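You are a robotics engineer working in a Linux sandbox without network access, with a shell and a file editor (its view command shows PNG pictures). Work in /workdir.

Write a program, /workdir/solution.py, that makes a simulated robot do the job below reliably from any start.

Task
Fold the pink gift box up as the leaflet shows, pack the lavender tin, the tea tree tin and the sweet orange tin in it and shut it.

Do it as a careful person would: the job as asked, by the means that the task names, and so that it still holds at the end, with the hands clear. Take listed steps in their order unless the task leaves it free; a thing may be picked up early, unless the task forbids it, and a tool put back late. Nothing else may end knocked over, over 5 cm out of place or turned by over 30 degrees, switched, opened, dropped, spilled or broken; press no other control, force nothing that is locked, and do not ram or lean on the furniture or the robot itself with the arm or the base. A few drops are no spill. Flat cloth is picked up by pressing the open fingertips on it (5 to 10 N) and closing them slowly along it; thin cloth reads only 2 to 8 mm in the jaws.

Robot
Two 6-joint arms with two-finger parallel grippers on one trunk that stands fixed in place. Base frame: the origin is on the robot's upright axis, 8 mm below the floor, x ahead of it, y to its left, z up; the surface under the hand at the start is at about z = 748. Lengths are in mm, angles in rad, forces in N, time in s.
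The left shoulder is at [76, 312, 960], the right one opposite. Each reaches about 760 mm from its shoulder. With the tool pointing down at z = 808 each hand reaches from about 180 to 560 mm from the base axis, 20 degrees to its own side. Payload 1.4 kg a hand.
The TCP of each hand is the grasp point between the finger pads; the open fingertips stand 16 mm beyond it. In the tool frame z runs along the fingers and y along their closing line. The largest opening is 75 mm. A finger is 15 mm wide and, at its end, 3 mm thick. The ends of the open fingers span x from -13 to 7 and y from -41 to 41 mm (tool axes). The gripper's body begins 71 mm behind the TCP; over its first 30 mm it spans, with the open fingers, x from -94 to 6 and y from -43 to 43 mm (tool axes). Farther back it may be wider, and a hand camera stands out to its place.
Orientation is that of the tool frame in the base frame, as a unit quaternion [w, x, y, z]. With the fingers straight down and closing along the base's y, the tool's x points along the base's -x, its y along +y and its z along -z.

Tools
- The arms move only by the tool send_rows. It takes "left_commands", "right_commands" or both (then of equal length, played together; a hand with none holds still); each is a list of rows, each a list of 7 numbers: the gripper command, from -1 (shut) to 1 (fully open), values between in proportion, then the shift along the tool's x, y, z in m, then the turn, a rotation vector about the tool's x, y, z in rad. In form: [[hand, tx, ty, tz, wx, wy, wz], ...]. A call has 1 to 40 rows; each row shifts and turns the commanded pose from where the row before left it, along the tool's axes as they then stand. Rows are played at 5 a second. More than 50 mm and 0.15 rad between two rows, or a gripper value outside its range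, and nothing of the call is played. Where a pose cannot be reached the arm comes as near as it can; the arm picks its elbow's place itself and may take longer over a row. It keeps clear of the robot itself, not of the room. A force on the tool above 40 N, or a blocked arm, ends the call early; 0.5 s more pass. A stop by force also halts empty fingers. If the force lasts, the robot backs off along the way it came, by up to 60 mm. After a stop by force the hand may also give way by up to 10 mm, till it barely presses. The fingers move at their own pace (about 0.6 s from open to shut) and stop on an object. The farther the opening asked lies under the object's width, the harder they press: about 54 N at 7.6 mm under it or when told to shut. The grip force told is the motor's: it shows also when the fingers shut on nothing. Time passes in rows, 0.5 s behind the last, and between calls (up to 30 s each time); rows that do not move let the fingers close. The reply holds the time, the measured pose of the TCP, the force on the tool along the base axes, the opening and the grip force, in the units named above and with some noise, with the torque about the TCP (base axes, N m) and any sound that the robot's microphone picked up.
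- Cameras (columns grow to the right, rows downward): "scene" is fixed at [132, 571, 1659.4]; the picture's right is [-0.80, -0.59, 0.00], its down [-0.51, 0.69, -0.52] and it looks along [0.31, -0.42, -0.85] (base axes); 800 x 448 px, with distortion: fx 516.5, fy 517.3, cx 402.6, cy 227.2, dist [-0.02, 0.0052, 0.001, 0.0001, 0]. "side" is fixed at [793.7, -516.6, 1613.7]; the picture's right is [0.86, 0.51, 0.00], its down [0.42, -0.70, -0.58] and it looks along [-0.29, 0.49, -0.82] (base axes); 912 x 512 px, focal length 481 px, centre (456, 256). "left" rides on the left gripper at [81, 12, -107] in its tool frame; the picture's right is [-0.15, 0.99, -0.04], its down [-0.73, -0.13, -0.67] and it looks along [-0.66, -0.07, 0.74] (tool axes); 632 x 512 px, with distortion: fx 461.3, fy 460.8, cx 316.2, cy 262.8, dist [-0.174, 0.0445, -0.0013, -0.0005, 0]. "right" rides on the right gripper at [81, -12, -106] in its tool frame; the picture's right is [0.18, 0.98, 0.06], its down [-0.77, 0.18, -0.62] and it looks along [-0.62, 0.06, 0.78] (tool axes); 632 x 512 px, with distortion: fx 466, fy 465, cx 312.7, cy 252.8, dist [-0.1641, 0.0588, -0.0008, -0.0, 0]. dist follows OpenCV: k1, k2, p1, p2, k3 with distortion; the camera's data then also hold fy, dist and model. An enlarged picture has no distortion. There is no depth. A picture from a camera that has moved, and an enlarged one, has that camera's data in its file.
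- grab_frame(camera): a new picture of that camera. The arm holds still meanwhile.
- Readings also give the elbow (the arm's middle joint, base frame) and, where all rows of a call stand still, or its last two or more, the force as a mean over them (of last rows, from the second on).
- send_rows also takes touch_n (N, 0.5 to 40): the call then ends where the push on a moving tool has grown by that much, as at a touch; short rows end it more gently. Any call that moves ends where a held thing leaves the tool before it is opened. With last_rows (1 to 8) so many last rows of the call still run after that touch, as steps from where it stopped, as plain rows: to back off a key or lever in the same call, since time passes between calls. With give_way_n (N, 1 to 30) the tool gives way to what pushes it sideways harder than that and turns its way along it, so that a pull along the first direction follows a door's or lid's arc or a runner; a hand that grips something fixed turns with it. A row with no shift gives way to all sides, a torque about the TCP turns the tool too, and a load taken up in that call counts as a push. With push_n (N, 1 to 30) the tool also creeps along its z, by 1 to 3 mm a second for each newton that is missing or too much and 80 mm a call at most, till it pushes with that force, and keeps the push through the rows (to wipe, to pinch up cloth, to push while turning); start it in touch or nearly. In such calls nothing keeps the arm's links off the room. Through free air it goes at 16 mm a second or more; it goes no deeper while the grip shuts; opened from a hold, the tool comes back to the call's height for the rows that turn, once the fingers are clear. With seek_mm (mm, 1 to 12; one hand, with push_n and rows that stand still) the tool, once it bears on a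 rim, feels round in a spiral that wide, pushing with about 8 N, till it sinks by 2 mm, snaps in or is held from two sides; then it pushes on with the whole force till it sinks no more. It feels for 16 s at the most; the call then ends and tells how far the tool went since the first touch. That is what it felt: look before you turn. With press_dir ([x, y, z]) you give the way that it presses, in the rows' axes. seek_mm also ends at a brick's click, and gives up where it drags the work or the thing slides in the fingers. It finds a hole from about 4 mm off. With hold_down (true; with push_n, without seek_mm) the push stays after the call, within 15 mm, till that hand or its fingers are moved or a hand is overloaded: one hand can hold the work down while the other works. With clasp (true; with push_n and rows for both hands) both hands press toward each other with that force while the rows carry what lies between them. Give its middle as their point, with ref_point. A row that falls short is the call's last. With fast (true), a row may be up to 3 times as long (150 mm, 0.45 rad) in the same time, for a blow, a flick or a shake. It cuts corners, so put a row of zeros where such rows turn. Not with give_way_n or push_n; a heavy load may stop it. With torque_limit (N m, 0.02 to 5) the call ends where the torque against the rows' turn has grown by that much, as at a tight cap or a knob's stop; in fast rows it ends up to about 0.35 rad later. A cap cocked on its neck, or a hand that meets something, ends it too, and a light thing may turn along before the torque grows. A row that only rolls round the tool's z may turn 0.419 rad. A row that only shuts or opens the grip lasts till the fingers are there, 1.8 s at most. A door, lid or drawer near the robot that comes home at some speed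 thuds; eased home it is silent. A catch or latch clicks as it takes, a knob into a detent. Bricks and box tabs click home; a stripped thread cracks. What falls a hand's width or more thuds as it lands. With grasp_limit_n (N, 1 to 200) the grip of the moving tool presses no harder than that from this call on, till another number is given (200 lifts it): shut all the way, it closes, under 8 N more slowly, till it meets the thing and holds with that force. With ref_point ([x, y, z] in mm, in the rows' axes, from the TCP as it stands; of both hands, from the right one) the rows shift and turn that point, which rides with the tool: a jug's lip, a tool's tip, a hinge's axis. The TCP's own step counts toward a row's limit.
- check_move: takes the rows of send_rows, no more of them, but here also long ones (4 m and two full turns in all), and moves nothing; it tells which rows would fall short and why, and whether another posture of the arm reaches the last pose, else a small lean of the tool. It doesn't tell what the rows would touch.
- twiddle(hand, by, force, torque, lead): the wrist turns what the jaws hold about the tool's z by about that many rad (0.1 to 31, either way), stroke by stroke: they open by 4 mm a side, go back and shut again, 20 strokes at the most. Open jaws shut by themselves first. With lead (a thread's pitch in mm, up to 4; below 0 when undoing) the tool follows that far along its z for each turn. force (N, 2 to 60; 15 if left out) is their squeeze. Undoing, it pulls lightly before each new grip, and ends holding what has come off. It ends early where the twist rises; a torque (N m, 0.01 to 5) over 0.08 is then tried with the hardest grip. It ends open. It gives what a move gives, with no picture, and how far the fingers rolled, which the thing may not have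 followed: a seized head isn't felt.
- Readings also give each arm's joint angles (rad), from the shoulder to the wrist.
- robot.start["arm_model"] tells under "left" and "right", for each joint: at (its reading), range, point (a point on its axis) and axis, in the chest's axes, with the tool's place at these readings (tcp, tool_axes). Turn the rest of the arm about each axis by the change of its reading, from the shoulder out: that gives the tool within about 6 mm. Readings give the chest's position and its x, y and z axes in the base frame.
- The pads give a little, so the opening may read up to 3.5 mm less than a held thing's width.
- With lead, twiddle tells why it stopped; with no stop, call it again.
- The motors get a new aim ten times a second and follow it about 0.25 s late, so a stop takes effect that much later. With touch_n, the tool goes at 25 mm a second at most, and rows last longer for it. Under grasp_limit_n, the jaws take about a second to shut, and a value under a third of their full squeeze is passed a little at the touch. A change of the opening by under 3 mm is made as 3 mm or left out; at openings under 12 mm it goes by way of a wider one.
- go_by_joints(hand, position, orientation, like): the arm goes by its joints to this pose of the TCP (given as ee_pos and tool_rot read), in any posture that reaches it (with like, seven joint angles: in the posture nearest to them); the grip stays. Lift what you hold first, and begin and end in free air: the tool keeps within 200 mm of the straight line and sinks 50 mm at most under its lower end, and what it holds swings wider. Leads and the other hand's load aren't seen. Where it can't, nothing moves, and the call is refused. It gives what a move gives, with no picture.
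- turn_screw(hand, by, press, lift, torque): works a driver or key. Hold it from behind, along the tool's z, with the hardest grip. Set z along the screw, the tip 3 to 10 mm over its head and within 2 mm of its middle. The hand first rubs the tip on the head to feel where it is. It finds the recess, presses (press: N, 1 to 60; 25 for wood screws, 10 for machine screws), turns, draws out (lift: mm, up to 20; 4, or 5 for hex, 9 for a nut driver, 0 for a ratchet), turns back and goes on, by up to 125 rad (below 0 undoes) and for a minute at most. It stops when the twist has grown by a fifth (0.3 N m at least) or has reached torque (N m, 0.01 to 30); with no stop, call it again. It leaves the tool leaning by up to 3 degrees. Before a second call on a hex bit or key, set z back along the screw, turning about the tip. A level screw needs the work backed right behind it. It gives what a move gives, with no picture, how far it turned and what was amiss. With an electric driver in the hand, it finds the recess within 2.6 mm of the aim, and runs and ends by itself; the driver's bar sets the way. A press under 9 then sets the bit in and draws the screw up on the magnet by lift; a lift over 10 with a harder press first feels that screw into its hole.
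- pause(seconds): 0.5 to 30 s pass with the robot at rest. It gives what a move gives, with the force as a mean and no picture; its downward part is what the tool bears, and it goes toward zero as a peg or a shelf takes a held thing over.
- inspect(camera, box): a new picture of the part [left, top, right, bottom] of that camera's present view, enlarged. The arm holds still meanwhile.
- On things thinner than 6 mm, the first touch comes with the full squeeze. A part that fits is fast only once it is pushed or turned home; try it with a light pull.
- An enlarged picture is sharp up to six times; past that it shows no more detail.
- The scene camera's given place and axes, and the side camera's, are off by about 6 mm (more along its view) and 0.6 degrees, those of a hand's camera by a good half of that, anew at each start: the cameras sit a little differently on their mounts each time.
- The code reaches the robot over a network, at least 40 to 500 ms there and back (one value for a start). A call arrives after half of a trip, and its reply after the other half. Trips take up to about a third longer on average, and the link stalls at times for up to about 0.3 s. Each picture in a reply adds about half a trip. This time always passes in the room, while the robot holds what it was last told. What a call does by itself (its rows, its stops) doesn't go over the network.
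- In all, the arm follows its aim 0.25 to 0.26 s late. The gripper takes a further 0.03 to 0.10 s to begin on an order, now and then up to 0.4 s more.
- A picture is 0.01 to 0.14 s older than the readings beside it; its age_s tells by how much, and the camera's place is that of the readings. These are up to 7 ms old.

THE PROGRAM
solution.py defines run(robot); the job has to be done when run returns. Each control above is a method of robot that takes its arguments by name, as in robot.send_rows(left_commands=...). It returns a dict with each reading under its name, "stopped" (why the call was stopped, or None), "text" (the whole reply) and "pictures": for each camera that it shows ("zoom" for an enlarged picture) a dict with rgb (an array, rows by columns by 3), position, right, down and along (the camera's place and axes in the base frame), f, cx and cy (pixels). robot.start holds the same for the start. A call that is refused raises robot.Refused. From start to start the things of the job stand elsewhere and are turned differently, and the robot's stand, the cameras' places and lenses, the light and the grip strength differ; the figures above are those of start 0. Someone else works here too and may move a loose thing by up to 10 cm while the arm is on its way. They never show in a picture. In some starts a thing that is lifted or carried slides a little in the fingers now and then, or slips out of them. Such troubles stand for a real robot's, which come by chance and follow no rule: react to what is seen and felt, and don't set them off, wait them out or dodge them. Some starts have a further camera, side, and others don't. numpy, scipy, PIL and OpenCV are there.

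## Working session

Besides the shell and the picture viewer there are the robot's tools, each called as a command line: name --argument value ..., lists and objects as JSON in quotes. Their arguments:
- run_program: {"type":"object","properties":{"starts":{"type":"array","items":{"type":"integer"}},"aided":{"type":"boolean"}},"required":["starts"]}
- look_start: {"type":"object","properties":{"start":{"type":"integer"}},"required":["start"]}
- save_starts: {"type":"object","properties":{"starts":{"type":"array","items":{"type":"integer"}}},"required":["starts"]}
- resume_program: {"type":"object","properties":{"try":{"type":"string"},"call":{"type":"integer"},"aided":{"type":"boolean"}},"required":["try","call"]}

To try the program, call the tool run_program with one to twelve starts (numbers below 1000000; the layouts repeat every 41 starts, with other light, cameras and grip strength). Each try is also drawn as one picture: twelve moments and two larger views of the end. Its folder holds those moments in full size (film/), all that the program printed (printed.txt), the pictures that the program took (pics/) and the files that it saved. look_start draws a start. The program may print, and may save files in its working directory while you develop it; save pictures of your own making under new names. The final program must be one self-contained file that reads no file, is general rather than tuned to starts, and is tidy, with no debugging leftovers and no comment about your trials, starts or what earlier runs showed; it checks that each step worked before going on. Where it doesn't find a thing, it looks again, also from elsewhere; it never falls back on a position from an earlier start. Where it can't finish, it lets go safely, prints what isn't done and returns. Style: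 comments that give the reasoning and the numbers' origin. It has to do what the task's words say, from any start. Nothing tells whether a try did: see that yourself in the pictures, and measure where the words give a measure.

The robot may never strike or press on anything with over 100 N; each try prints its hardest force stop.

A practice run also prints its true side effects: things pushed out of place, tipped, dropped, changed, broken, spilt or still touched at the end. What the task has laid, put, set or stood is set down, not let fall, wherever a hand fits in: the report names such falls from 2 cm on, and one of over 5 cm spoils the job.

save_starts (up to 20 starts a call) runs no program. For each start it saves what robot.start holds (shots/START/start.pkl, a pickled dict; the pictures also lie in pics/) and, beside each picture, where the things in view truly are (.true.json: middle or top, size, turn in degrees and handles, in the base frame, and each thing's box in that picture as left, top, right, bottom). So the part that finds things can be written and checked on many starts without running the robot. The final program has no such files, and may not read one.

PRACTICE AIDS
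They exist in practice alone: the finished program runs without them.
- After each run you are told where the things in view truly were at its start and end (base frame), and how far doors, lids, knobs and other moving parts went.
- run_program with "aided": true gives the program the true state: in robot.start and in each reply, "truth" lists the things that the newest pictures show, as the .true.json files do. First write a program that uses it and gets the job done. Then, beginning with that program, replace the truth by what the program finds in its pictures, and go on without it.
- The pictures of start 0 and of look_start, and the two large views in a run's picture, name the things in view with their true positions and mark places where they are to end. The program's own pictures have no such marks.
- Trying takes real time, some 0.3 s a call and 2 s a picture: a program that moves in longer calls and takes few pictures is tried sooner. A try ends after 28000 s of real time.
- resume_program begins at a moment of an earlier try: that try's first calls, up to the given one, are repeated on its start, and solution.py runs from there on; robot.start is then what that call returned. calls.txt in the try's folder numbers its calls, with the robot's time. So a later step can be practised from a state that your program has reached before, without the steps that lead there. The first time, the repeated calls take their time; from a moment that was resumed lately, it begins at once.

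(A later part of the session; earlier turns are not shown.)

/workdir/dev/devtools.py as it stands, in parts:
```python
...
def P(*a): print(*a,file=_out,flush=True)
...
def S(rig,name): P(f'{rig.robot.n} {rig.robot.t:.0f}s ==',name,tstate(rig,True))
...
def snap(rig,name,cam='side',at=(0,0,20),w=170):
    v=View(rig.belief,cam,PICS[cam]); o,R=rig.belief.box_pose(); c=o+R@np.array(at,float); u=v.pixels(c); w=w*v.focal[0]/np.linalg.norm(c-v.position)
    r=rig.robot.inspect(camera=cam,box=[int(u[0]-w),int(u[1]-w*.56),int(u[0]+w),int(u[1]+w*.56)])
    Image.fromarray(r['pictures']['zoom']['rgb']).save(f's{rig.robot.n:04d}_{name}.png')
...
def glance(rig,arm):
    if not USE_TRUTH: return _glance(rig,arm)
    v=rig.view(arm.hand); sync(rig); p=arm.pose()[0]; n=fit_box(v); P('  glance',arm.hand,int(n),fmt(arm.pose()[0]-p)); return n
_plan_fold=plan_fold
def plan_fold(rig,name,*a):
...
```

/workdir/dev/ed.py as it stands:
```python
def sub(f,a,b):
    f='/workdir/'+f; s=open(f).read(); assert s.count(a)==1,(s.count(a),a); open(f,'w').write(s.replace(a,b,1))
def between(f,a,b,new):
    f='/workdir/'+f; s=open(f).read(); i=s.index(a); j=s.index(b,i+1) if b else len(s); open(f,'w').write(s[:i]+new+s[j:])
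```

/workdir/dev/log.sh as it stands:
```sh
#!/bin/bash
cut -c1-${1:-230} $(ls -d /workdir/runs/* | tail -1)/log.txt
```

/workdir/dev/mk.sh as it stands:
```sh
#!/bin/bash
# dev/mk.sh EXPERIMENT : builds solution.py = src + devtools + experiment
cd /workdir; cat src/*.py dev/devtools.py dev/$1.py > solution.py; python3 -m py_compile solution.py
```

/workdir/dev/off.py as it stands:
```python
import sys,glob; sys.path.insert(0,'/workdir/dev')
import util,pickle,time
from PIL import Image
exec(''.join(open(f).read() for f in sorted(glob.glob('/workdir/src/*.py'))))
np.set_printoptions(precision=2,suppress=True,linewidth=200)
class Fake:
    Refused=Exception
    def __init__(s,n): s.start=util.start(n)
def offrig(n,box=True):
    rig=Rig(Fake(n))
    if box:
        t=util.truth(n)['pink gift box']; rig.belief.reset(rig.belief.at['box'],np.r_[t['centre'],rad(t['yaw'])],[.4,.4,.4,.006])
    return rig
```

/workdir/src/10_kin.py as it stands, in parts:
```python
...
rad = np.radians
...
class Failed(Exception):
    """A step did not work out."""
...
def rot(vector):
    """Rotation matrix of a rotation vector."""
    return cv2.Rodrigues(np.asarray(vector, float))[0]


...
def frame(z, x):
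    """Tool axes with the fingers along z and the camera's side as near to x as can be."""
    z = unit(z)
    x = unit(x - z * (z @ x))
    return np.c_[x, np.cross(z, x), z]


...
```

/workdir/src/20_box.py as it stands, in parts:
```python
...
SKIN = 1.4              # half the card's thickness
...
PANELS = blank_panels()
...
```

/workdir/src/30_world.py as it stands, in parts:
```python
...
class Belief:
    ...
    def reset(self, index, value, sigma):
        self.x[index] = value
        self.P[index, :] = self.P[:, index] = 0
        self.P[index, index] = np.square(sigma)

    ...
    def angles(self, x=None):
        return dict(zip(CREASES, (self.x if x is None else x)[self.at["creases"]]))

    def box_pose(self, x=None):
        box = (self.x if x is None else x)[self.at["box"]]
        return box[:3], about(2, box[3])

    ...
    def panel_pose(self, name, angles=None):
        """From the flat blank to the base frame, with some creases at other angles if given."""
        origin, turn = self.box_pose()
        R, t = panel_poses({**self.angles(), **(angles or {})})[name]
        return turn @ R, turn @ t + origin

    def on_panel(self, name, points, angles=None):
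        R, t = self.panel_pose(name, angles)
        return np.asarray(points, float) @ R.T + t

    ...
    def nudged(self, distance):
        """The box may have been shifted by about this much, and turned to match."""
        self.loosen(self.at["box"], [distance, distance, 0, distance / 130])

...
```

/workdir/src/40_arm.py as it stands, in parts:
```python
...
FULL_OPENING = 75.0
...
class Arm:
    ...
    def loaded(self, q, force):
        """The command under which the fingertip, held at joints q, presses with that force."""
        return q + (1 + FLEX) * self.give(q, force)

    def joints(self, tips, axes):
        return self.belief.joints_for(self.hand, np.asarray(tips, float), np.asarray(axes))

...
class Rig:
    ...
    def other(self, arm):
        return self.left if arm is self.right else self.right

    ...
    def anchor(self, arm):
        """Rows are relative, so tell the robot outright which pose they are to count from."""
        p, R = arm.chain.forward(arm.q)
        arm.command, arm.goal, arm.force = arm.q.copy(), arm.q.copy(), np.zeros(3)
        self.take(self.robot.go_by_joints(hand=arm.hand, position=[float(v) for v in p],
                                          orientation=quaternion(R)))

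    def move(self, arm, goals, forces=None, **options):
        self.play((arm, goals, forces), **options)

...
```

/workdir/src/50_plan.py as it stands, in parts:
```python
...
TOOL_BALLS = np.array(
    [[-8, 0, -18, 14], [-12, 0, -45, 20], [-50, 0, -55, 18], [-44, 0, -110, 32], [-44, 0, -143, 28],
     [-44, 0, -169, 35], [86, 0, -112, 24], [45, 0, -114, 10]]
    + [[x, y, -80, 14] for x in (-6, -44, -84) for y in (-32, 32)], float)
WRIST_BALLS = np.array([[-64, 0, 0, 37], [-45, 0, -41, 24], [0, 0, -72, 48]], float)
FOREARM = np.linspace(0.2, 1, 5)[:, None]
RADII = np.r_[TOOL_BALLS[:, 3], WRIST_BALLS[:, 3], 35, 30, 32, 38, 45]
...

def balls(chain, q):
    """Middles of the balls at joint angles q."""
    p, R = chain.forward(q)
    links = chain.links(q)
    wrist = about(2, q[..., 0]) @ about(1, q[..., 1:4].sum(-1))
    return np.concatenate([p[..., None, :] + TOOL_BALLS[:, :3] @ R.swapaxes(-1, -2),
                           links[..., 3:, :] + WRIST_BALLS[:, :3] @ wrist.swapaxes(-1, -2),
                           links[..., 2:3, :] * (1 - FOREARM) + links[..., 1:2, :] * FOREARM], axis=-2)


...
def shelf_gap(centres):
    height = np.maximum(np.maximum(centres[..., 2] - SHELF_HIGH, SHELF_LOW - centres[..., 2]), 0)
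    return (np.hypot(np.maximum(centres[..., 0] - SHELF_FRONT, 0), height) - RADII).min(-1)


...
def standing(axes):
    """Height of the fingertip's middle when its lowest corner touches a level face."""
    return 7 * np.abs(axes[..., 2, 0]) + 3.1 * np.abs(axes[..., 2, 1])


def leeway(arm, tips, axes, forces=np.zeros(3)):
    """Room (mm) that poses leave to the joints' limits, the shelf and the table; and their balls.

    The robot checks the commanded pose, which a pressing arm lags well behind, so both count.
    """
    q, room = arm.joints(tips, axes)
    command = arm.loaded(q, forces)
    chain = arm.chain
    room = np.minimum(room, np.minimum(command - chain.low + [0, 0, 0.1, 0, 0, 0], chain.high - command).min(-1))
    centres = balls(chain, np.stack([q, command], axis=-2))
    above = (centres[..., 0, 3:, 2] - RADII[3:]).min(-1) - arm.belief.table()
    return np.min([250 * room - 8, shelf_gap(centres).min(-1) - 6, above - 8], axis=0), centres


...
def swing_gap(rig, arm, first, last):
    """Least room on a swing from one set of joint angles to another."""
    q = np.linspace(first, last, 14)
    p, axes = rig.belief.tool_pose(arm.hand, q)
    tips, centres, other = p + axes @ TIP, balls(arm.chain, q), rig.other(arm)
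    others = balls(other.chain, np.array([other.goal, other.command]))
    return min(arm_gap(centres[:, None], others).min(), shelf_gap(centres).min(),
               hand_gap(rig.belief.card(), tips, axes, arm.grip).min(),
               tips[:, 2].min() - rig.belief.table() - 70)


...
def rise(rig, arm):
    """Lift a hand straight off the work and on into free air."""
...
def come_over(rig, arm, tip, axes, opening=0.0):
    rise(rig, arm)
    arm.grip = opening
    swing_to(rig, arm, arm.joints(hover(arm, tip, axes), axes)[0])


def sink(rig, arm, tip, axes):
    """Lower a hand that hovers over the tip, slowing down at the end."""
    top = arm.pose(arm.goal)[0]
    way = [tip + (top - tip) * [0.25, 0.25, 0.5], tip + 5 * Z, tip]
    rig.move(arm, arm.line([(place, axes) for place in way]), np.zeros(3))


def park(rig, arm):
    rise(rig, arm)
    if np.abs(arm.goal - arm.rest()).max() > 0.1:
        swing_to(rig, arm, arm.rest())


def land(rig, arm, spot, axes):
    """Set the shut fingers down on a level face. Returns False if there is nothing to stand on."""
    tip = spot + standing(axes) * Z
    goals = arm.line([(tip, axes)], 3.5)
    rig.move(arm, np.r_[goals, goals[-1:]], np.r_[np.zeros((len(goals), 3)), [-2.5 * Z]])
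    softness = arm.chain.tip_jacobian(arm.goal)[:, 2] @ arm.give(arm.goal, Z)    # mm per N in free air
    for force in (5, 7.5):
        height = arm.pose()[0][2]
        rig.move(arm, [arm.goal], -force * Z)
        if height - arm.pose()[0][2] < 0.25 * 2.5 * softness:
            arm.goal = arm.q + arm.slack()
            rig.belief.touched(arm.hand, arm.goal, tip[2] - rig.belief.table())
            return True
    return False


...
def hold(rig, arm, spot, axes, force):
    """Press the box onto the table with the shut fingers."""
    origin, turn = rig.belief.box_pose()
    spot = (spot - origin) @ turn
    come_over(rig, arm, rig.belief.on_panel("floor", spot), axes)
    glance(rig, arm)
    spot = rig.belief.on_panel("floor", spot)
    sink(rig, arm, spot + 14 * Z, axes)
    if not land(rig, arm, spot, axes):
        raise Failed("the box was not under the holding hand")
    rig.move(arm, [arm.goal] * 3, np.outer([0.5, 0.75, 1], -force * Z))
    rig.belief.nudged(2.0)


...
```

```bash
cd /workdir
cp src/60_fold.py dev/old_fold.py
cat > src/60_fold.py <<'E'


# ---------------------------------------------------------------------------
# Folding a panel up from the table with one hand
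#
# The card springs back to 0.58 of a fold's angle beyond the first 15 degrees. A panel that is
# to stand upright by itself therefore has to be folded right over and pressed flat.
# ---------------------------------------------------------------------------

PRESS = 24.0            # N; with a friction of 0.5, finger and table then each bear 12 N sideways
LEVEL = rad(-2)         # the lean at which one open finger is on the card, the other on the table


def sprung(angle):
    return 0.58 * (angle - rad(14.5))


class Straddle:
    """Hand poses with one finger on either side of a crease.

    Places are (outward, up) from the crease. A positive lean tips the hand inward.
    """

    def __init__(self, arm, name, along, roll):
        self.arm, self.name, self.panel = arm, name, PANELS[name]
        self.origin = self.panel.pivot + along * np.abs(self.panel.axis)
        self.upright = frame(-Z, roll * self.panel.axis)
        self.outer = self.upright[:, 1] @ self.panel.outward    # the outer finger's side in the tool
        self.depth = np.ptp(self.panel.outline @ self.panel.outward[:2])

    def angle(self):
        return self.arm.belief.angles()[self.name]

    def force(self, inward, down):
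        return -inward * self.arm.belief.box_pose()[1] @ self.panel.outward - down * Z

    def pose(self, place, lean, aside=0.0):
        """The middle between the fingertips lies `aside` from the place, towards the outer one."""
        R, t = self.arm.belief.panel_pose(self.panel.parent)
        axes = R @ rot(self.panel.axis * lean) @ self.upright
        point = self.origin + place[0] * self.panel.outward + place[1] * Z
        return R @ point + t + axes[:, 1] * self.outer * aside, axes

    def stroke(self, leans):
        """Poses that turn about the inner fingertip while the outer pad carries the edge."""
        edge = self.depth * np.exp(1j * self.angle())
        heel = min(FULL_OPENING - 5 - edge.real, 30)
        poses = []
        for lean in leans:
            crease = heel * np.exp(-1j * (lean - LEVEL))
            span = crease.real + np.sqrt(max(self.depth ** 2 - (edge.imag - crease.imag) ** 2, 0))
            poses.append(self.pose((-heel, SKIN), lean, span / 2))
        return self.pose((-heel, SKIN), LEVEL, FULL_OPENING / 2), poses

    def on_back(self, angle, radius, lean, opening):
        """The pose with the outer fingertip on the panel's outer face."""
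        place = (radius - SKIN * 1j) * np.exp(1j * angle)
        return self.pose((place.real, place.imag), lean, -opening / 2)


def pry(rig, hand, lean):
    """Raise a panel's edge: no finger fits under flat card, so friction has to lift it.

    The inner finger presses the neighbouring panel down, the outer one squeezes the cut edge,
    and the hand tips inward.
    """
    arm = hand.arm
    tip, axes = hand.stroke([])[0]
    sink(rig, arm, tip + 12 * Z, axes)
    if not land(rig, arm, tip, axes):
        raise Failed(f"there is nothing under the {hand.name}")
    miss = arm.pose()[0] - tip
    poses = [(tip + miss, axes) for tip, axes in hand.stroke(np.linspace(LEVEL, lean, 9))[1]]
    arm.bearing = -28 * hand.outer          # leaves an eighth of the push on the outer finger
    rig.move(arm, [arm.goal] * 3, np.outer([0.5, 0.75, 1], -PRESS * Z))
    arm.grip = 0.0
    rig.move(arm, arm.line(poses[:1] * 4), hand.force(6.5, PRESS), grasp_limit_n=13)
    arm.bearing = -42 * hand.outer          # beyond the inner finger, to lift with the outer one
    rig.move(arm, arm.line(poses[1:], 10), hand.force(6.5, PRESS - 2))
    arm.grip = FULL_OPENING
    tip, axes = arm.pose()
    tip = tip + axes[:, 1] * hand.outer * (FULL_OPENING - arm.opening) / 2
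    rig.move(arm, arm.line([(tip, axes)] * 2, 12), np.zeros(3))
    arm.bearing = 0.0
    rig.belief.reset(rig.belief.crease(hand.name), hand.angle() + rad(25), rad(20))
    rig.belief.nudged(5.0)


def press_flat(rig, hand, lean):
    """Pinch a raised panel, turn it over and press it flat with the outer fingertip."""
    arm, angle = hand.arm, hand.angle()
    radius = min(hand.depth - 15, hand.depth * np.sin(angle) - 11)
    sink(rig, arm, *hand.pose((0.8 * hand.depth * np.cos(angle), radius), 0.0))
    arm.grip = 0.0
    rig.move(arm, arm.line([hand.pose((0, radius), 0.0)] * 3, 4), grasp_limit_n=30)
    leans = np.linspace(0, lean, 7)[1:]
    rig.move(arm, arm.line([hand.on_back(np.pi / 2 + a, radius, a, 2 * SKIN) for a in leans]), -4 * Z)
    # Pushing inward until the box just slides keeps the finger from slipping down the slope.
    force = hand.force(8.5, 17)
    rig.move(arm, [arm.goal] * 2, np.outer([0.6, 1], force))
    for angle, back, opening in ((160, lean - rad(5), 9), (170, rad(25), 17), (174, 0.0, 26)):
        arm.grip, arm.bearing = opening, hand.outer * opening / 2
        rig.move(arm, arm.line([hand.on_back(rad(angle), radius, back, opening)]))
    # Let it rise slowly: a panel that snaps back overshoots and loses part of its fold.
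    miss = (arm.pose()[0] - arm.pose(arm.goal)[0]) * [1, 1, 0]
    poses = [hand.on_back(a, radius, 0.0, arm.grip) for a in rad(np.r_[174, 174:80:-8])]
    goals = arm.joints([tip + miss for tip, _ in poses], [axes for _, axes in poses])[0]
    rig.move(arm, goals, np.outer(np.interp(range(len(goals)), [0, 2, 7], [0.6, 0.2, 0]), force))
    arm.bearing = 0.0
    rig.belief.x[rig.belief.at["box"][:3]] += miss
    rig.belief.reset(rig.belief.crease(hand.name), rad(96), rad(10))
    rig.belief.nudged(5.0)


def grid(xs, ys):
    """Spots on the inner face of the flat blank."""
    return np.array([[x, y, SKIN] for x in xs for y in ys], float)
E
python3 - <<'E'
import sys; sys.path.insert(0,'dev')
from ed import *
sub('src/50_plan.py','''def land(rig, arm, spot, axes):
    """Set the shut fingers down on a level face. Returns False if there is nothing to stand on."""
    tip = spot + standing(axes) * Z
''','''def land(rig, arm, tip, axes):
    """Set the fingers down in this pose. Returns False if there is nothing to stand on."""
''')
sub('src/50_plan.py','''    spot = rig.belief.on_panel("floor", spot)
    sink(rig, arm, spot + 14 * Z, axes)
    if not land(rig, arm, spot, axes):''','''    tip = rig.belief.on_panel("floor", spot) + standing(axes) * Z
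    sink(rig, arm, tip + 12 * Z, axes)
    if not land(rig, arm, tip, axes):''')
sub('src/50_plan.py',"    + [[x, y, -80, 14] for x in (-6, -44, -84) for y in (-32, 32)], float)","    + [[x, y, -80, 14] for x in (-6, -44, -84) for y in (-32, 32)]\n    + [[x, y, -60, 16] for x in (-8, -80) for y in (-14, 14)], float)\nFINGER_BALLS = np.r_[np.zeros((len(TOOL_BALLS) - 4, 3)), [-Y, Y, -Y, Y]] / 2    # shift per mm of opening")
sub('src/50_plan.py',"def balls(chain, q):","def balls(chain, q, opening):")
sub('src/50_plan.py',"p[..., None, :] + TOOL_BALLS[:, :3] @ R.swapaxes(-1, -2),","p[..., None, :] + (TOOL_BALLS[:, :3] + opening * FINGER_BALLS) @ R.swapaxes(-1, -2),")
sub('src/50_plan.py',"def leeway(arm, tips, axes, forces=np.zeros(3)):","def leeway(arm, tips, axes, forces=np.zeros(3), opening=0.0):")
sub('src/50_plan.py',"balls(chain, np.stack([q, command], axis=-2))","balls(chain, np.stack([q, command], axis=-2), opening)")
sub('src/50_plan.py',"balls(arm.chain, q), rig.other(arm)","balls(arm.chain, q, arm.grip), rig.other(arm)")
sub('src/50_plan.py',"np.array([other.goal, other.command]))","np.array([other.goal, other.command]), other.grip)")
between('dev/devtools.py',"_plan_fold=plan_fold",None,"")
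E
cat > dev/p3.py <<'E'
from off import *
rig=offrig(3); b=rig.belief
def room(h,lean):
    top,ps=h.stroke([LEVEL,lean/2,lean-rad(5)]); ps=[top,top]+ps+[h.on_back(np.pi/2+lean,h.depth-15,lean,3)]
    F=np.array([0*Z,-PRESS*Z]+[h.force(6.5,PRESS)]*3+[h.force(8.5,17)])
    return leeway(h.arm,np.array([p[0] for p in ps]),np.array([p[1] for p in ps]),F,75)[0].min()
AL={'side+':(-40,0,40),'side-':(-40,0,40),'wing+':(170,190),'wing-':(170,190),'flap':(-55,0,55)}
for yaw in(145,175,205,225):
    print('yaw',yaw,' '.join(f'{k:22s}' for k in AL))
    for x in range(520,299,-30):
        line=''
        for name in AL:
            for y in range(120,-330,-25):
                b.x[b.at['box']]=x,y,745,rad(yaw); r={}
                for arm in rig.arms.values(): r[arm.hand[0]]=max(room(Straddle(arm,name,a,ro),rad(48)) for a in AL[name] for ro in(1,-1))
                line+='B' if min(r.values())>5 else 'R' if r['r']>5 else 'L' if r['l']>5 else '.'
            line+='     '
        print(x,'   ',line)
E
cd dev; python3 p3.py
```

```text
yaw 145 side+                  side-                  wing+                  wing-                  flap                  
520     ..................     ................R.     ...RRRRR..........     RRRRRRRRRRRRRRRRRR     LLL........RRRRRRR     
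490     ..................     ................RR     RRRRRRRRRRRRR.....     RRRRRRRRRRRRRRRRRR     LLLL.....RRRRRRRRR     
460     ..................     ........RRRRRRRRRR     RRRRRRRRRRRRRRRR..     RRRRRRRRRRRRRRRRR.     LLLL....RRRRRRRRRR     
430     ........RRRRR.....     L....RRRRRRRRRRRRR     ..................     RRRRRRRRRRRRR.....     LLL....RRRRRRRRRRR     
400     ...RRRRRRRRRRRRRRR     LL.RRRRRRRRRRRRRRR     ..................     RRRRRRRRR.........     L......RRRRRRRRRRR     
370     ....RRRRRRRRRRRRRR     LBBBRRRRRRRRRRRRRR     ..................     ..................     LL...RRRRRRRRRRRRR     
340     .....RRRRRRRRRRRRR     BBBBBRRRRRRRRRRRRR     ..................     ..................     ..................     
310     ..................     ..RRRBRRRRRRRRRRRR     ..................     ..................     ..................     
yaw 175 side+                  side-                  wing+                  wing-                  flap                  
520     ..................     ..................     ..................     ..................     .......RRRRRRRRRRR     
490     ..................     ..................     ..................     ...RRRRRRRRRRR....     ......RRRRRRRRRRRR     
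460     ..................     ........RRRRRRRRRR     ..................     .RRRRRRRRRRRRRRRRR     .....RRRRRRRRRRRRR     
430     ..................     LLL....RRRRRRRRRRR     ..................     .RRRRRRRRRRRRRRRRR     ....RRRRRRRRRRRRRR     
400     ..................     LLLLLL.RRRRRRRRRRR     .......RRR........     RRRRRRRRRRRRRRRRRR     L..RRRRRRRRRRRRRRR     
370     ..................     LLLLLRRRRRRRRRRRRR     ..................     RRRRRRRRRRRRRRRRRR     ...RRRRRRRRRRRRRRR     
340     ..................     LLLBBBBRRRRRRRRRRR     ..................     RRRRRRRR......RRRR     L..RRRRRRRRRRRRRRR     
310     ..................     ..RBBBBBRRRRRRR...     ..................     R.................     ...RRRRRRRRRRRRRRR     
yaw 205 side+                  side-                  wing+                  wing-                  flap                  
520     ..................     ..................     ..................     ..................     ..................     
490     ..................     ................RR     ..................     ..................     .....RRRRRRR......     
460     ..................     L............RRRRR     ..................     ..................     ...RRRRRRRRRRRRR..     
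430     ..................     LLLL......RRRRRRRR     ..................     ...........RRR....     .RRRRRRRRRRRRRRRRR     
400     LL................     LLLLLL..RRRRRRRRRR     ..................     .......RRRRRRR....     .RRRRRRRRRRRRRRRRR     
370     LLLLLLL........RRR     LLLLLLBBRRRRRRRRRR     ..................     ....RRRRRRRRRRRRRR     RRRRRRRRRRRRRRRRRR     
340     LLL.........RRRRRR     LLLLLBBBBRRRRRRRRR     ..................     ..RRRRRRRRRRRRRRRR     BRRRRRRRRRRRRRRRRR     
310     ..................     LLLLBLLLL......RRR     ..........RRRRRRRR     RRRRRRRRRRRRRRRRRR     BRRRRRRRRRRRRRRRRR     
yaw 225 side+                  side-                  wing+                  wing-                  flap                  
520     ..................     ..................     ..................     ..................     ..................     
490     ..................     L...........RRR.RR     ..................     ..................     ..................     
460     LLLL..............     LLLLL......RRRRRRR     ..................     ..................     ..................     
430     LLLLLLL...........     LLLLLLL..RRRRRRRRR     ..................     ..................     ................RR     
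400     LLLLLLLL.......RRR     LLLLLLLLRRRRRRRRRR     ..................     ..................     ...RRRRRRRRRRRRRRR     
370     LLLLLLL......RRRRR     LLLLLLLBBRRRRRRRRR     ..................     ........R.........     .RRRRRRRRRRRRRRRRR     
340     LLLLLL......RRRRRR     LLLLLBBBRRRRRRRRRR     ..................     .....RRRRRRRRRRRRR     RRRRRRRRRRRRRRRRRR     
310     ..................     LLLLBBB......RRRRR     ...............RRR     ....RRRRRRRRRRRRRR     RRRRRRRRRRRRRRRRRR     
```

```bash
cd /workdir/dev && sed -i 's/rad(48))/rad(30))/; s/h.on_back(np.pi\/2+lean,h.depth-15,lean,3)/h.on_back(rad(150),h.depth-10,rad(15),3)/; s/lean-rad(5)\]/lean]/' p3.py && python3 p3.py; python3 - <<'E'
from off import *
rig=offrig(3); print(np.degrees(rig.right.chain.low),np.degrees(rig.right.chain.high))
for name,al in(('side+',0),('wing+',180)):
  for ro in(1,-1):
    h=Straddle(rig.right,name,al,ro)
    for l in(0,30,45):
        p=h.stroke([rad(l)])[1][0]; q,_=h.arm.joints(*p); print(name,ro,l,np.degrees(q).round(),np.degrees(h.arm.loaded(q,h.force(6.5,PRESS))).round(),shelf_gap(balls(h.arm.chain,q,75)).round())
E
```

```text
yaw 145 side+                  side-                  wing+                  wing-                  flap                  
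520     .........RRRRRRRRR     ..................     RRRRRRRRRRRRRRRRRR     RRRRRRRRRRRRRRRRRR     LLBRRRRRRRRRRRRRRR     
490     L.....RRRRRRRRRRRR     .................R     RRRRRRRRRRRRRRRRRR     RRRRRRRRRRRRRRRRRR     LBBBRRRRRRRRRRRRRR     
460     LLL.RRRRRRRRRRRRRR     ........RRRRRRRRRR     BBRRRRRRRRRRRRRRRR     RRRRRRRRRRRRRRRRRR     BBBBRRRRRRRRRRRRRR     
430     LLLBBRRRRRRRRRRRRR     L....RRRRRRRRRRRRR     ..................     RRRRRRRRRRRRRRRRR.     BBBRRRRRRRRRRRRRRR     
400     LBBBBBRRRRRRRRRRRR     LL.RRRRRRRRRRRRRRR     ..................     RRRRRRRRRRR.......     BRRRRRRRRRRRRRRRRR     
370     LLLBBBBBRRRRRRRRRR     LBBBRRRRRRRRRRRRRR     ..................     RRRRRRR...........     LL.RRRRRRRRRRRRRRR     
340     LLLLBRRRRRRRRRRRRR     BBBBBBRRRRRRRRRRRR     ..................     ..................     ..................     
310     ..................     BBBBBBBRRRRRRRRRRR     ..................     ..................     ..................     
yaw 175 side+                  side-                  wing+                  wing-                  flap                  
520     ..........RRRRRRRR     ..................     ....RRRRRRRRRR....     ..................     ...RRRRRRRRRRRRRRR     
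490     LLL......RRRRRRRRR     ..................     ...RRRRRRRRRRRRRRR     ...RRRRRRRRRRR....     .RRRRRRRRRRRRRRRRR     
460     LLLL..RRRRRRRRRRRR     ........RRRRRRRRRR     RRRRRRRRRRRRRRRRRR     ..RRRRRRRRRRRRRRRR     RRRRRRRRRRRRRRRRRR     
430     LLLLBBRRRRRRRRRRRR     LLL.....RRRRRRRRRR     RRRRRRRRRRRRRRRRRR     .RRRRRRRRRRRRRRRRR     RRRRRRRRRRRRRRRRRR     
400     LLLBBBBRRRRRRRRRRR     LLLLL..RRRRRRRRRRR     RRRRRRRRRRRRRRRRRR     RRRRRRRRRRRRRRRRRR     BRRRRRRRRRRRRRRRRR     
370     .R.RRRRRRRRRRRRRR.     LLLLLRRRRRRRRRRRRR     ..................     RRRRRRRRRRRRRRRRRR     RRRRRRRRRRRRRRRRRR     
340     ..................     LLLBBBBRRRRRRRRRRR     ..................     RRRRRRRRR.....RRRR     BRRRRRRRRRRRRRRRRR     
310     ..................     LLBBBBBBRRRRRRRRRR     ..................     BRRRRR...........R     RRRRRRRRRRRRRRRRRR     
yaw 205 side+                  side-                  wing+                  wing-                  flap                  
520     .............RRRRR     ..................     ..................     ..................     ..................     
490     LLLL......RRRRRRRR     ................RR     ..................     ..................     .....RRRRRRR......     
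460     LLLLLL..RRRRRRRRRR     L............RRRRR     ..................     ..................     .RRRRRRRRRRRRRRR..     
430     LLLLLBBBRRRRRRRRRR     LLLL......RRRRRRRR     ......RRRRRRRR....     ...........RR.....     RRRRRRRRRRRRRRRRRR     
400     LLLBBBBBBRRRRRRRRR     LLLLLL..RRRRRRRRRR     ....RRRRRRRRRRRRRR     .......RRRRRR.....     RRRRRRRRRRRRRRRRRR     
370     LLBBBBBBBBRRRRRRRR     LLLLLLBBRRRRRRRRRR     .RRRRRRRRRRRRRRRRR     ....RRRRRRRRRRRRRR     RRRRRRRRRRRRRRRRRR     
340     LLLLLLL....RRRRRRR     LLLLBBBBBRRRRRRRRR     RRRRRRRRRRRRRRRRRR     ..RRRRRRRRRRRRRRRR     RRRRRRRRRRRRRRRRRR     
310     ..................     LLBBBBBBBBBRRRRRRR     BRRRRRRRRRRRRRRRRR     RRRRRRRRRRRRRRRRRR     BRRRRRRRRRRRRRRRRR     
yaw 225 side+                  side-                  wing+                  wing-                  flap                  
520     LLL.......R.RRRRRR     ..................     ..................     ..................     ..................     
490     LLLLL...RRRRRRRRRR     L...........RRR.RR     ..................     ..................     ..................     
460     LLLLLLLRRRRRRRRRRR     LLLLL......RRRRRRR     ..................     ..................     ..................     
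430     LLLLLLBBRRRRRRRRRR     LLLLLLL..RRRRRRRRR     ..................     ..................     ................RR     
400     LLLLLBBBRRRRRRRRRR     LLLLLLLLBRRRRRRRRR     ..................     ..................     ...RRRRRRRRRRRRRRR     
370     LLLBBBBRRRRRRRRRRR     LLLLLLLBBBRRRRRRRR     .....R..RRRRRRRRRR     ........R.........     .RRRRRRRRRRRRRRRRR     
340     LLBBBBRRRRRRRRRRRR     LLLLLBBBBBBRRRRRRR     ...RRRRRRRRRRRRRRR     .....RRRRRRRRRRRRR     RRRRRRRRRRRRRRRRRR     
310     ..................     LLLLBBBBBBBRRRRRRR     L.RRRRRRRRRRRRRRRR     ....RRRRRRRRRRRRRR     RRRRRRRRRRRRRRRRRR     
[-148.    -88.     25.22  -88.    -88.   -118.  ] [173. 118. 175.  88.  88. 118.]
side+ 1 0 [ 28.  14. 144.  22.  -0. 127.] [ 27.  18. 146.  17.  10. 129.] 27.0
side+ 1 30 [ 17.  35. 115.  58. -13. 113.] [ 16.  39. 114.  35.  -1. 118.] 78.0
side+ 1 45 [ 14.  50.  98.  76. -16. 107.] [ 13.  53.  97.  46.  -6. 113.] 108.0
side+ -1 0 [ 42.  24. 129.  27.  -0. -39.] [ 41.  28. 130.  15.   1. -41.] 41.0
side+ -1 30 [ 30.  42. 101.  61. -19. -55.] [ 29.  46. 101.  35. -11. -60.] 91.0
side+ -1 45 [ 26.  56.  84.  80. -24. -64.] [ 25.  60.  83.  47. -16. -70.] 122.0
wing+ 1 0 [-21.   9. 151.  20.   0.  78.] [-21.  11. 151.   8.   5.  80.] 11.0
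wing+ 1 30 [-17.  34. 118.  58.   4.  83.] [-17.  36. 117.  29.   6.  88.] 63.0
wing+ 1 45 [-16.  49. 101.  76.   5.  85.] [-16.  52.  99.  41.   6.  91.] 95.0
wing+ -1 0 [  4.   9. 151.  20.  -0. -77.] [  4.  11. 151.   8.  -5. -79.] 25.0
wing+ -1 30 [ -0.  34. 118.  58.  -4. -82.] [ -0.  36. 117.  29.  -6. -87.] 77.0
wing+ -1 45 [ -1.  49. 100.  76.  -5. -85.] [ -1.  52.  98.  41.  -6. -90.] 108.0
```

```bash
cd /workdir && python3 - <<'E'
import sys; sys.path.insert(0,'dev')
from ed import *
sub('src/60_fold.py',"radius = min(hand.depth - 15, hand.depth * np.sin(angle) - 11)","radius = min(hand.depth - 11, hand.depth * np.sin(angle) - 9)")
sub('src/60_fold.py',"grasp_limit_n=30)","grasp_limit_n=24)")
sub('src/60_fold.py',"""    rig.move(arm, [arm.goal] * 2, np.outer([0.6, 1], force))
    for angle, back, opening in ((160, lean - rad(5), 9), (170, rad(25), 17), (174, 0.0, 26)):""","""    rig.move(arm, [arm.goal] * 2, np.outer([0.6, 1], force))
    rig.move(arm, arm.line([hand.on_back(rad(a), radius, lean, 6) for a in (140, 155)], 5))
    for angle, back, opening in ((168, lean / 2, 17), (174, 0.0, 26)):""")
E
cat > dev/e14.py <<'E'
RESUME='/workdir/runs/033_start3/cp_cal.pkl'
def experiment(rig):
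    b=rig.belief; arm=rig.right
    for name,along,roll in(('side+',0,-1),('side-',0,1),('wing-',180,-1),('flap',0,1)):
      try:
        h=Straddle(arm,name,along,roll)
        for k in range(6):
            come_over(rig,arm,*h.stroke([])[0],75); glance(rig,arm); S(rig,name)
            if h.angle()>rad(88): break
            if h.angle()<rad(50): pry(rig,h,rad(40))
            else: press_flat(rig,h,rad(36))
      except Failed as e: P(e); rig.anchor(arm); arm.grip=75; rise(rig,arm)
    park(rig,arm); snap(rig,'end')
E
dev/mk.sh e14
```

```text
(no output)
```

resume_program --try "033_start3" --call 31 --aided true

```text
start 3: the program ran to its end; ended at 271 s after 222 calls; force stops 0; side effects: cloth basket was pushed out of place; picture: runs/038_start3/film.png
truly, at the start (base frame, mm): pink gift box middle [377.0, -166.0, 751.0], turned 171.0 degrees; lavender tin middle [368.0, 188.0, 763.0], turned 4.0 degrees; pink gift box inside top [376.0, -168.0, 752.0], turned 171.0 degrees; tea tree tin middle [371.0, 263.0, 763.0], turned -170.0 degrees; sweet orange tin middle [359.0, 119.0, 763.0], turned 153.0 degrees; tin tray middle [370.0, 193.0, 755.0], turned -16.0 degrees; pink gift box right side middle [258.0, -147.0, 751.0], turned to 0.0 degrees (shut 90.0, open 0.0); pink gift box right front ear middle [272.0, -61.0, 751.0], turned to -0.0 degrees (shut 90.0, open 0.0); pink gift box front wall middle [390.0, -81.0, 751.0], turned to -0.0 degrees (shut 90.0, open 0.0); pink gift box wall top middle [395.0, -54.0, 751.0], turned to -0.0 degrees (shut 90.0, open 0.0); pink gift box inner wall middle [399.0, -28.0, 751.0], turned to -0.0 degrees (shut 90.0, open 0.0); pink gift box right back ear middle [244.0, -231.0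, 751.0], turned to 0.0 degrees (shut 90.0, open 0.0); pink gift box back wall middle [363.0, -251.0, 751.0], turned to -0.0 degrees (shut 90.0, open 0.0); pink gift box left side middle [496.0, -185.0, 751.0], turned to 0.0 degrees (shut 90.0, open 0.0); pink gift box left front ear middle [510.0, -99.0, 751.0], turned to -0.0 degrees (shut 90.0, open 0.0); pink gift box right lid wing middle [241.0, -315.0, 751.0], turned to 0.0 degrees (shut 90.0, open 0.0)
truly, at the end (base frame, mm): pink gift box middle [387.0, -131.0, 751.0], turned 156.0 degrees; lavender tin middle [369.0, 193.0, 763.0], turned 5.0 degrees; pink gift box inside top [386.0, -133.0, 753.0], turned 156.0 degrees; tea tree tin middle [372.0, 268.0, 763.0], turned -169.0 degrees; sweet orange tin middle [361.0, 124.0, 763.0], turned 153.0 degrees; pink gift box lid flap middle [296.0, -332.0, 771.0], turned to 95.4 degrees (shut 90.0, open 0.0); pink gift box lid middle [318.0, -283.0, 751.0], turned to 0.0 degrees (shut 90.0, open 0.0); pink gift box left lid wing middle [417.0, -330.0, 751.0], turned to -0.0 degrees (shut 90.0, open 0.0); pink gift box right lid wing middle [218.0, -240.0, 751.0], turned to 0.1 degrees (shut 90.0, open 0.0); pink gift box back wall middle [352.0, -209.0, 751.0], turned to -0.0 degrees (shut 90.0, open 0.0); tin tray middle [372.0, 199.0, 755.0], turned -15.0 degrees; pink gift box right back ear middle [258.0, -166.0, 775.0], turned to -10.7 degrees (shut 90.0, open 0.0); pink gift box left back ear middle [462.0, -259.0, 751.0], turned to -0.0 degrees (shut 90.0, open 0.0); purple washcloth middle [541.0, -368.0, 779.0], its own corners [[561.0, -358.0, 762.0], [630.0, -334.0, 773.0], [644.0, -328.0, 777.0], [457.0, -287.0, 764.0]], 24% lying open; small wicker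 basket middle [542.0, -355.0, 786.0], turned -105.0 degrees; pink gift box right side middle [298.0, -91.0, 775.0], turned to 85.7 degrees (shut 90.0, open 0.0)
truly, parts that move: pink gift box right side turns from 90 (shut) to 0 (open) degrees: 0 at the start, 0 to 148.1 on the way, 85.7 at the end; pink gift box right front ear turns from 90 (shut) to 0 (open) degrees: -0 at the start, -26 to -0 on the way, -10.6 at the end; pink gift box front wall turns from 90 (shut) to 0 (open) degrees: -0 at the start, -0 to 0.2 on the way, -0 at the end; pink gift box wall top turns from 90 (shut) to 0 (open) degrees: -0 at the start, -0 to -0 on the way, -0 at the end; pink gift box inner wall turns from 90 (shut) to 0 (open) degrees: -0 at the start, -0 to -0 on the way, 0 at the end; pink gift box right back ear turns from 90 (shut) to 0 (open) degrees: 0 at the start, -26.2 to 0 on the way, -10.7 at the end; pink gift box back wall turns from 90 (shut) to 0 (open) degrees: -0 at the start, -0.1 to 0.1 on the way, -0 at the end; pink gift box left side turns from 90 (shut) to 0 (open) degrees: 0 at the start, -0.1 to 0.4 on the way, -0 at the end
```

```bash
cd /workdir && dev/log.sh | grep -v -e ' land ' -e glance
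```

```text
33 swing_to r 111,2.1,112 err -1.9,2.1,-1.9 F 0.0,0.0,0.0 box=[377, -166, 751],171,t0
34 56s == side+ box=[377, -166, 751],171,t0
42 pry r 115,3.6,-0.7 err 0.7,1.5,-0.3 F 0.0,0.0,-24 
44 pry r 113,2.3,0.0 err 1.3,0.2,0.4 F -6.5,0.0,-24 open 68.0 13.7 box=[375, -166, 751],171,t0
46 pry r 107,5.1,23 err 6.1,3.0,2.5 F -6.5,0.0,-22 open 54.7 5.9 s+=57
48 pry r 120,6.2,33 err 5.2,1.2,2.8 F 0.0,0.0,0.0 box=[378, -166, 751],171,t0 s+=25
53 75s == side+ box=[378, -166, 751],171,t0 s+=25
61 pry r 111,3.7,-0.7 err 1.7,1.3,-0.2 F 0.0,0.0,-24 
63 pry r 108,3.0,-0.0 err 1.2,0.6,0.5 F -6.5,-0.0,-24 open 67.3 8.7 box=[377, -166, 751],171,t0
65 pry r 84,5.3,10 err -6.7,2.9,-6.8 F -6.5,-0.0,-22 open 13.7 7.4 s+=138 fe+=-5 be+=-5
67 pry r 109,7.7,27 err 0.8,2.1,-1.8 F 0.0,0.0,0.0 s+=69 fe+=0 be+=0
72 94s == side+ box=[377, -166, 751],171,t0 s+=69
76 press_flat r 99,0.9,35 err 3.0,0.9,-1.6 F 0.0,0.0,0.0 open 35.3 0.1 
78 press_flat r 73,-1.3,27 err -2.1,-1.3,-2.4 F 0.0,0.0,-4.0 open 2.3 27.3 box=[384, -162, 751],171,t0 s+=125
80 press_flat r 69,-0.3,25 err -6.6,-0.3,-4.8 F -8.5,0.0,-17 open 4.9 27.4 box=[385, -162, 751],171,t0 s+=135
82 press_flat r 65,0.3,22 err 3.5,0.3,6.7 F -8.5,0.0,-17 open 5.3 27.5 s+=140 fe+=-6 be+=-6
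84 press_flat r 55,0.8,17 err 1.6,0.8,11 F -8.5,0.0,-17 open 18.6 6.8 box=[386, -162, 751],171,t0 s+=145 fe+=-16 be+=-16
86 press_flat r 30,-1.1,18 err -18,-1.1,13 F -8.5,0.0,-17 open 26.6 3.8 box=[405, -165, 751],171,t0 s+=148 fe+=-25 be+=-25
88 press_flat r 69,1.3,36 err -0.6,2.4,-0.3 F 0.0,0.0,0.0 open 25.8 0.0 box=[415, -170, 751],171,t0 s+=84 fe+=-10 be+=-10
93 114s == side+ box=[415, -170, 751],171,t0 s+=84 fe+=-10 be+=-10
97 press_flat r 97,-0.9,35 err 1.0,-0.9,-2.8 F 0.0,0.0,0.0 open 46.4 0.0 
99 press_flat r 71,-2.3,21 err -3.0,-2.3,-9.1 F 0.0,0.0,-4.0 open 2.3 25.8 box=[428, -169, 751],172,t0 s+=125
101 press_flat r 68,-0.8,22 err -6.6,-0.8,-7.9 F -8.5,0.0,-17 open 2.7 27.5 box=[433, -170, 751],172,t0 s+=126
103 press_flat r 65,-0.5,21 err 4.3,-0.5,5.4 F -8.5,0.0,-17 open 3.4 25.8 box=[434, -170, 751],172,t0 s+=130
105 press_flat r 51,-0.1,13 err -1.0,-0.1,6.3 F -8.5,0.0,-17 open 18.6 6.5 s+=146 fe+=-19 be+=-19
107 press_flat r 45,-0.7,14 err -1.1,-0.7,8.4 F -8.5,0.0,-17 open 26.6 5.0 s+=148 fe+=-26 be+=-26
109 press_flat r 86,0.9,36 err -0.2,1.6,-1.4 F 0.0,0.0,0.0 open 25.5 0.0 box=[435, -170, 751],171,t0 s+=86 fe+=-11 be+=-11
114 134s == side+ box=[435, -170, 751],171,t0 s+=86 fe+=-11 be+=-11
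118 press_flat r 99,-0.2,35 err 2.2,-0.2,-2.2 F 0.0,0.0,0.0 open 47.1 0.1 
120 press_flat r 80,-1.0,24 err 5.1,-1.0,-6.6 F 0.0,0.0,-4.0 open 2.3 24.9 box=[436, -169, 751],171,t0 s+=126
122 press_flat r 70,0.0,25 err -4.0,0.0,-5.7 F -8.5,-0.0,-17 open 3.0 27.0 box=[447, -171, 751],171,t0 s+=127
the right hand cannot reach along its way
125 rise r 131,43,114 err 0.7,1.1,0.0 F 0.0,0.0,0.0 box=[441, -173, 751],172,t0 s+=86
128 148s == side- box=[441, -173, 751],172,t0 s+=86 fe+=-11 be+=-11
the right hand cannot reach along its way
134 158s == wing- box=[441, -173, 751],172,t0 s+=86 fe+=-11 be+=-11
142 pry r -119,181,12 err -2.8,0.4,0.5 F 0.0,0.0,-24 
144 pry r -125,181,12 err -12,0.5,0.8 F 6.5,-0.0,-24 open 47.1 0.4 
146 pry r -80,185,9.2 err 20,4.2,-22 F 6.5,-0.0,-22 open 12.2 12.6 box=[407, -165, 751],166,t0
148 pry r -104,187,24 err 2.0,2.9,-2.8 F 0.0,0.0,0.0 box=[405, -162, 751],164,t0
153 177s == wing- box=[405, -162, 751],164,t0 s+=86 fe+=-11 be+=-11
163 pry r -118,180,8.3 err -2.9,2.0,-0.2 F 0.0,0.0,-24 
165 pry r -129,180,7.5 err -17,2.4,-1.1 F 6.5,-0.0,-24 open 43.3 1.6 
167 pry r -78,185,4.9 err 22,7.0,-23 F 6.5,-0.0,-22 open 8.4 30.9 box=[380, -142, 751],156,t0
169 pry r -104,185,22 err 1.7,0.7,-2.1 F 0.0,0.0,0.0 box=[380, -141, 751],156,t0
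174 197s == wing- box=[380, -141, 751],156,t0 s+=86 fe+=-11 be+=-11
182 pry r -115,180,4.2 err -2.5,1.3,-2.9 F 0.0,0.0,-24 
184 pry r -122,181,2.7 err -12,2.1,-4.5 F 6.5,-0.0,-24 open 51.7 0.8 
185 pry r -122,181,2.5 err -11,2.2,-4.7 F 6.5,-0.0,-24 open 51.7 None 
right hand would fall short: row 13, 14, 15, 16 (row 13: the arm would meet the robot's body; short by 7.0 mm and 0.017 rad; no clear posture reaches the last pose from here; it does with the tool turned by [0.122, 0.506, -0.087] 
191 213s == flap box=[380, -141, 751],156,t0 s+=86 fe+=-11 be+=-11
199 pry r 1.9,231,-2.2 err -0.1,0.9,-0.0 F 0.0,0.0,-24 
201 pry r 1.9,229,-2.0 err -0.1,1.9,0.2 F 0.0,-6.5,-24 open 69.5 8.7 box=[379, -142, 751],156,t0
203 pry r 4.0,218,20 err 2.0,4.4,2.7 F 0.0,-6.5,-22 open 52.1 8.0 flap=72
205 pry r 4.5,231,31 err 0.7,4.3,3.2 F 0.0,0.0,0.0 box=[380, -140, 751],156,t0 flap=33
210 231s == flap box=[380, -140, 751],156,t0 flap=33 s+=86 fe+=-11 be+=-11
218 pry r 1.7,231,-1.8 err -0.4,0.8,0.2 F 0.0,0.0,-24 
220 pry r 2.3,224,-1.9 err 0.2,-0.4,-0.0 F 0.0,-6.5,-24 open 58.1 3.4 box=[379, -140, 751],156,t0 flap=41
222 pry r 4.3,200,6.1 err 2.2,-0.6,-0.4 F 0.0,-6.5,-22 open 9.9 24.2 flap=159
224 pry r 4.0,229,27 err -0.2,3.6,0.6 F 0.0,0.0,0.0 box=[379, -141, 751],156,t0 flap=81
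229 249s == flap box=[379, -141, 751],156,t0 flap=81 s+=86 fe+=-11 be+=-11
233 press_flat r 2.2,225,28 err 2.2,3.1,-1.6 F 0.0,0.0,0.0 open 42.9 0.0 
235 press_flat r 0.3,206,20 err 0.3,0.9,-4.3 F 0.0,0.0,-4.0 open 2.3 25.1 box=[382, -138, 751],156,t0 flap=125
237 press_flat r 1.1,204,19 err 1.1,-0.7,-4.4 F -0.0,-8.5,-17 open 2.7 26.8 box=[383, -137, 751],156,t0 flap=127
239 press_flat r 1.1,196,13 err 1.1,2.8,0.9 F -0.0,-8.5,-17 open 6.5 28.4 flap=144
241 press_flat r -0.4,184,3.1 err -0.4,-1.6,-1.7 F -0.0,-8.5,-17 open 15.6 0.1 box=[384, -136, 751],156,t0 flap=168
243 press_flat r -1.8,176,3.2 err -1.9,-4.1,-1.3 F -0.0,-8.5,-17 open 26.2 3.7 box=[387, -131, 751],156,t0 flap=172
245 press_flat r -1.2,208,31 err 0.7,-1.0,1.4 F 0.0,0.0,0.0 open 25.8 0.1 flap=95
250 269s == flap box=[387, -131, 751],156,t0 flap=95 s+=86 fe+=-11 be+=-11
253 271s == end box=[387, -131, 751],156,t0 flap=95 s+=86 fe+=-11 be+=-11
```

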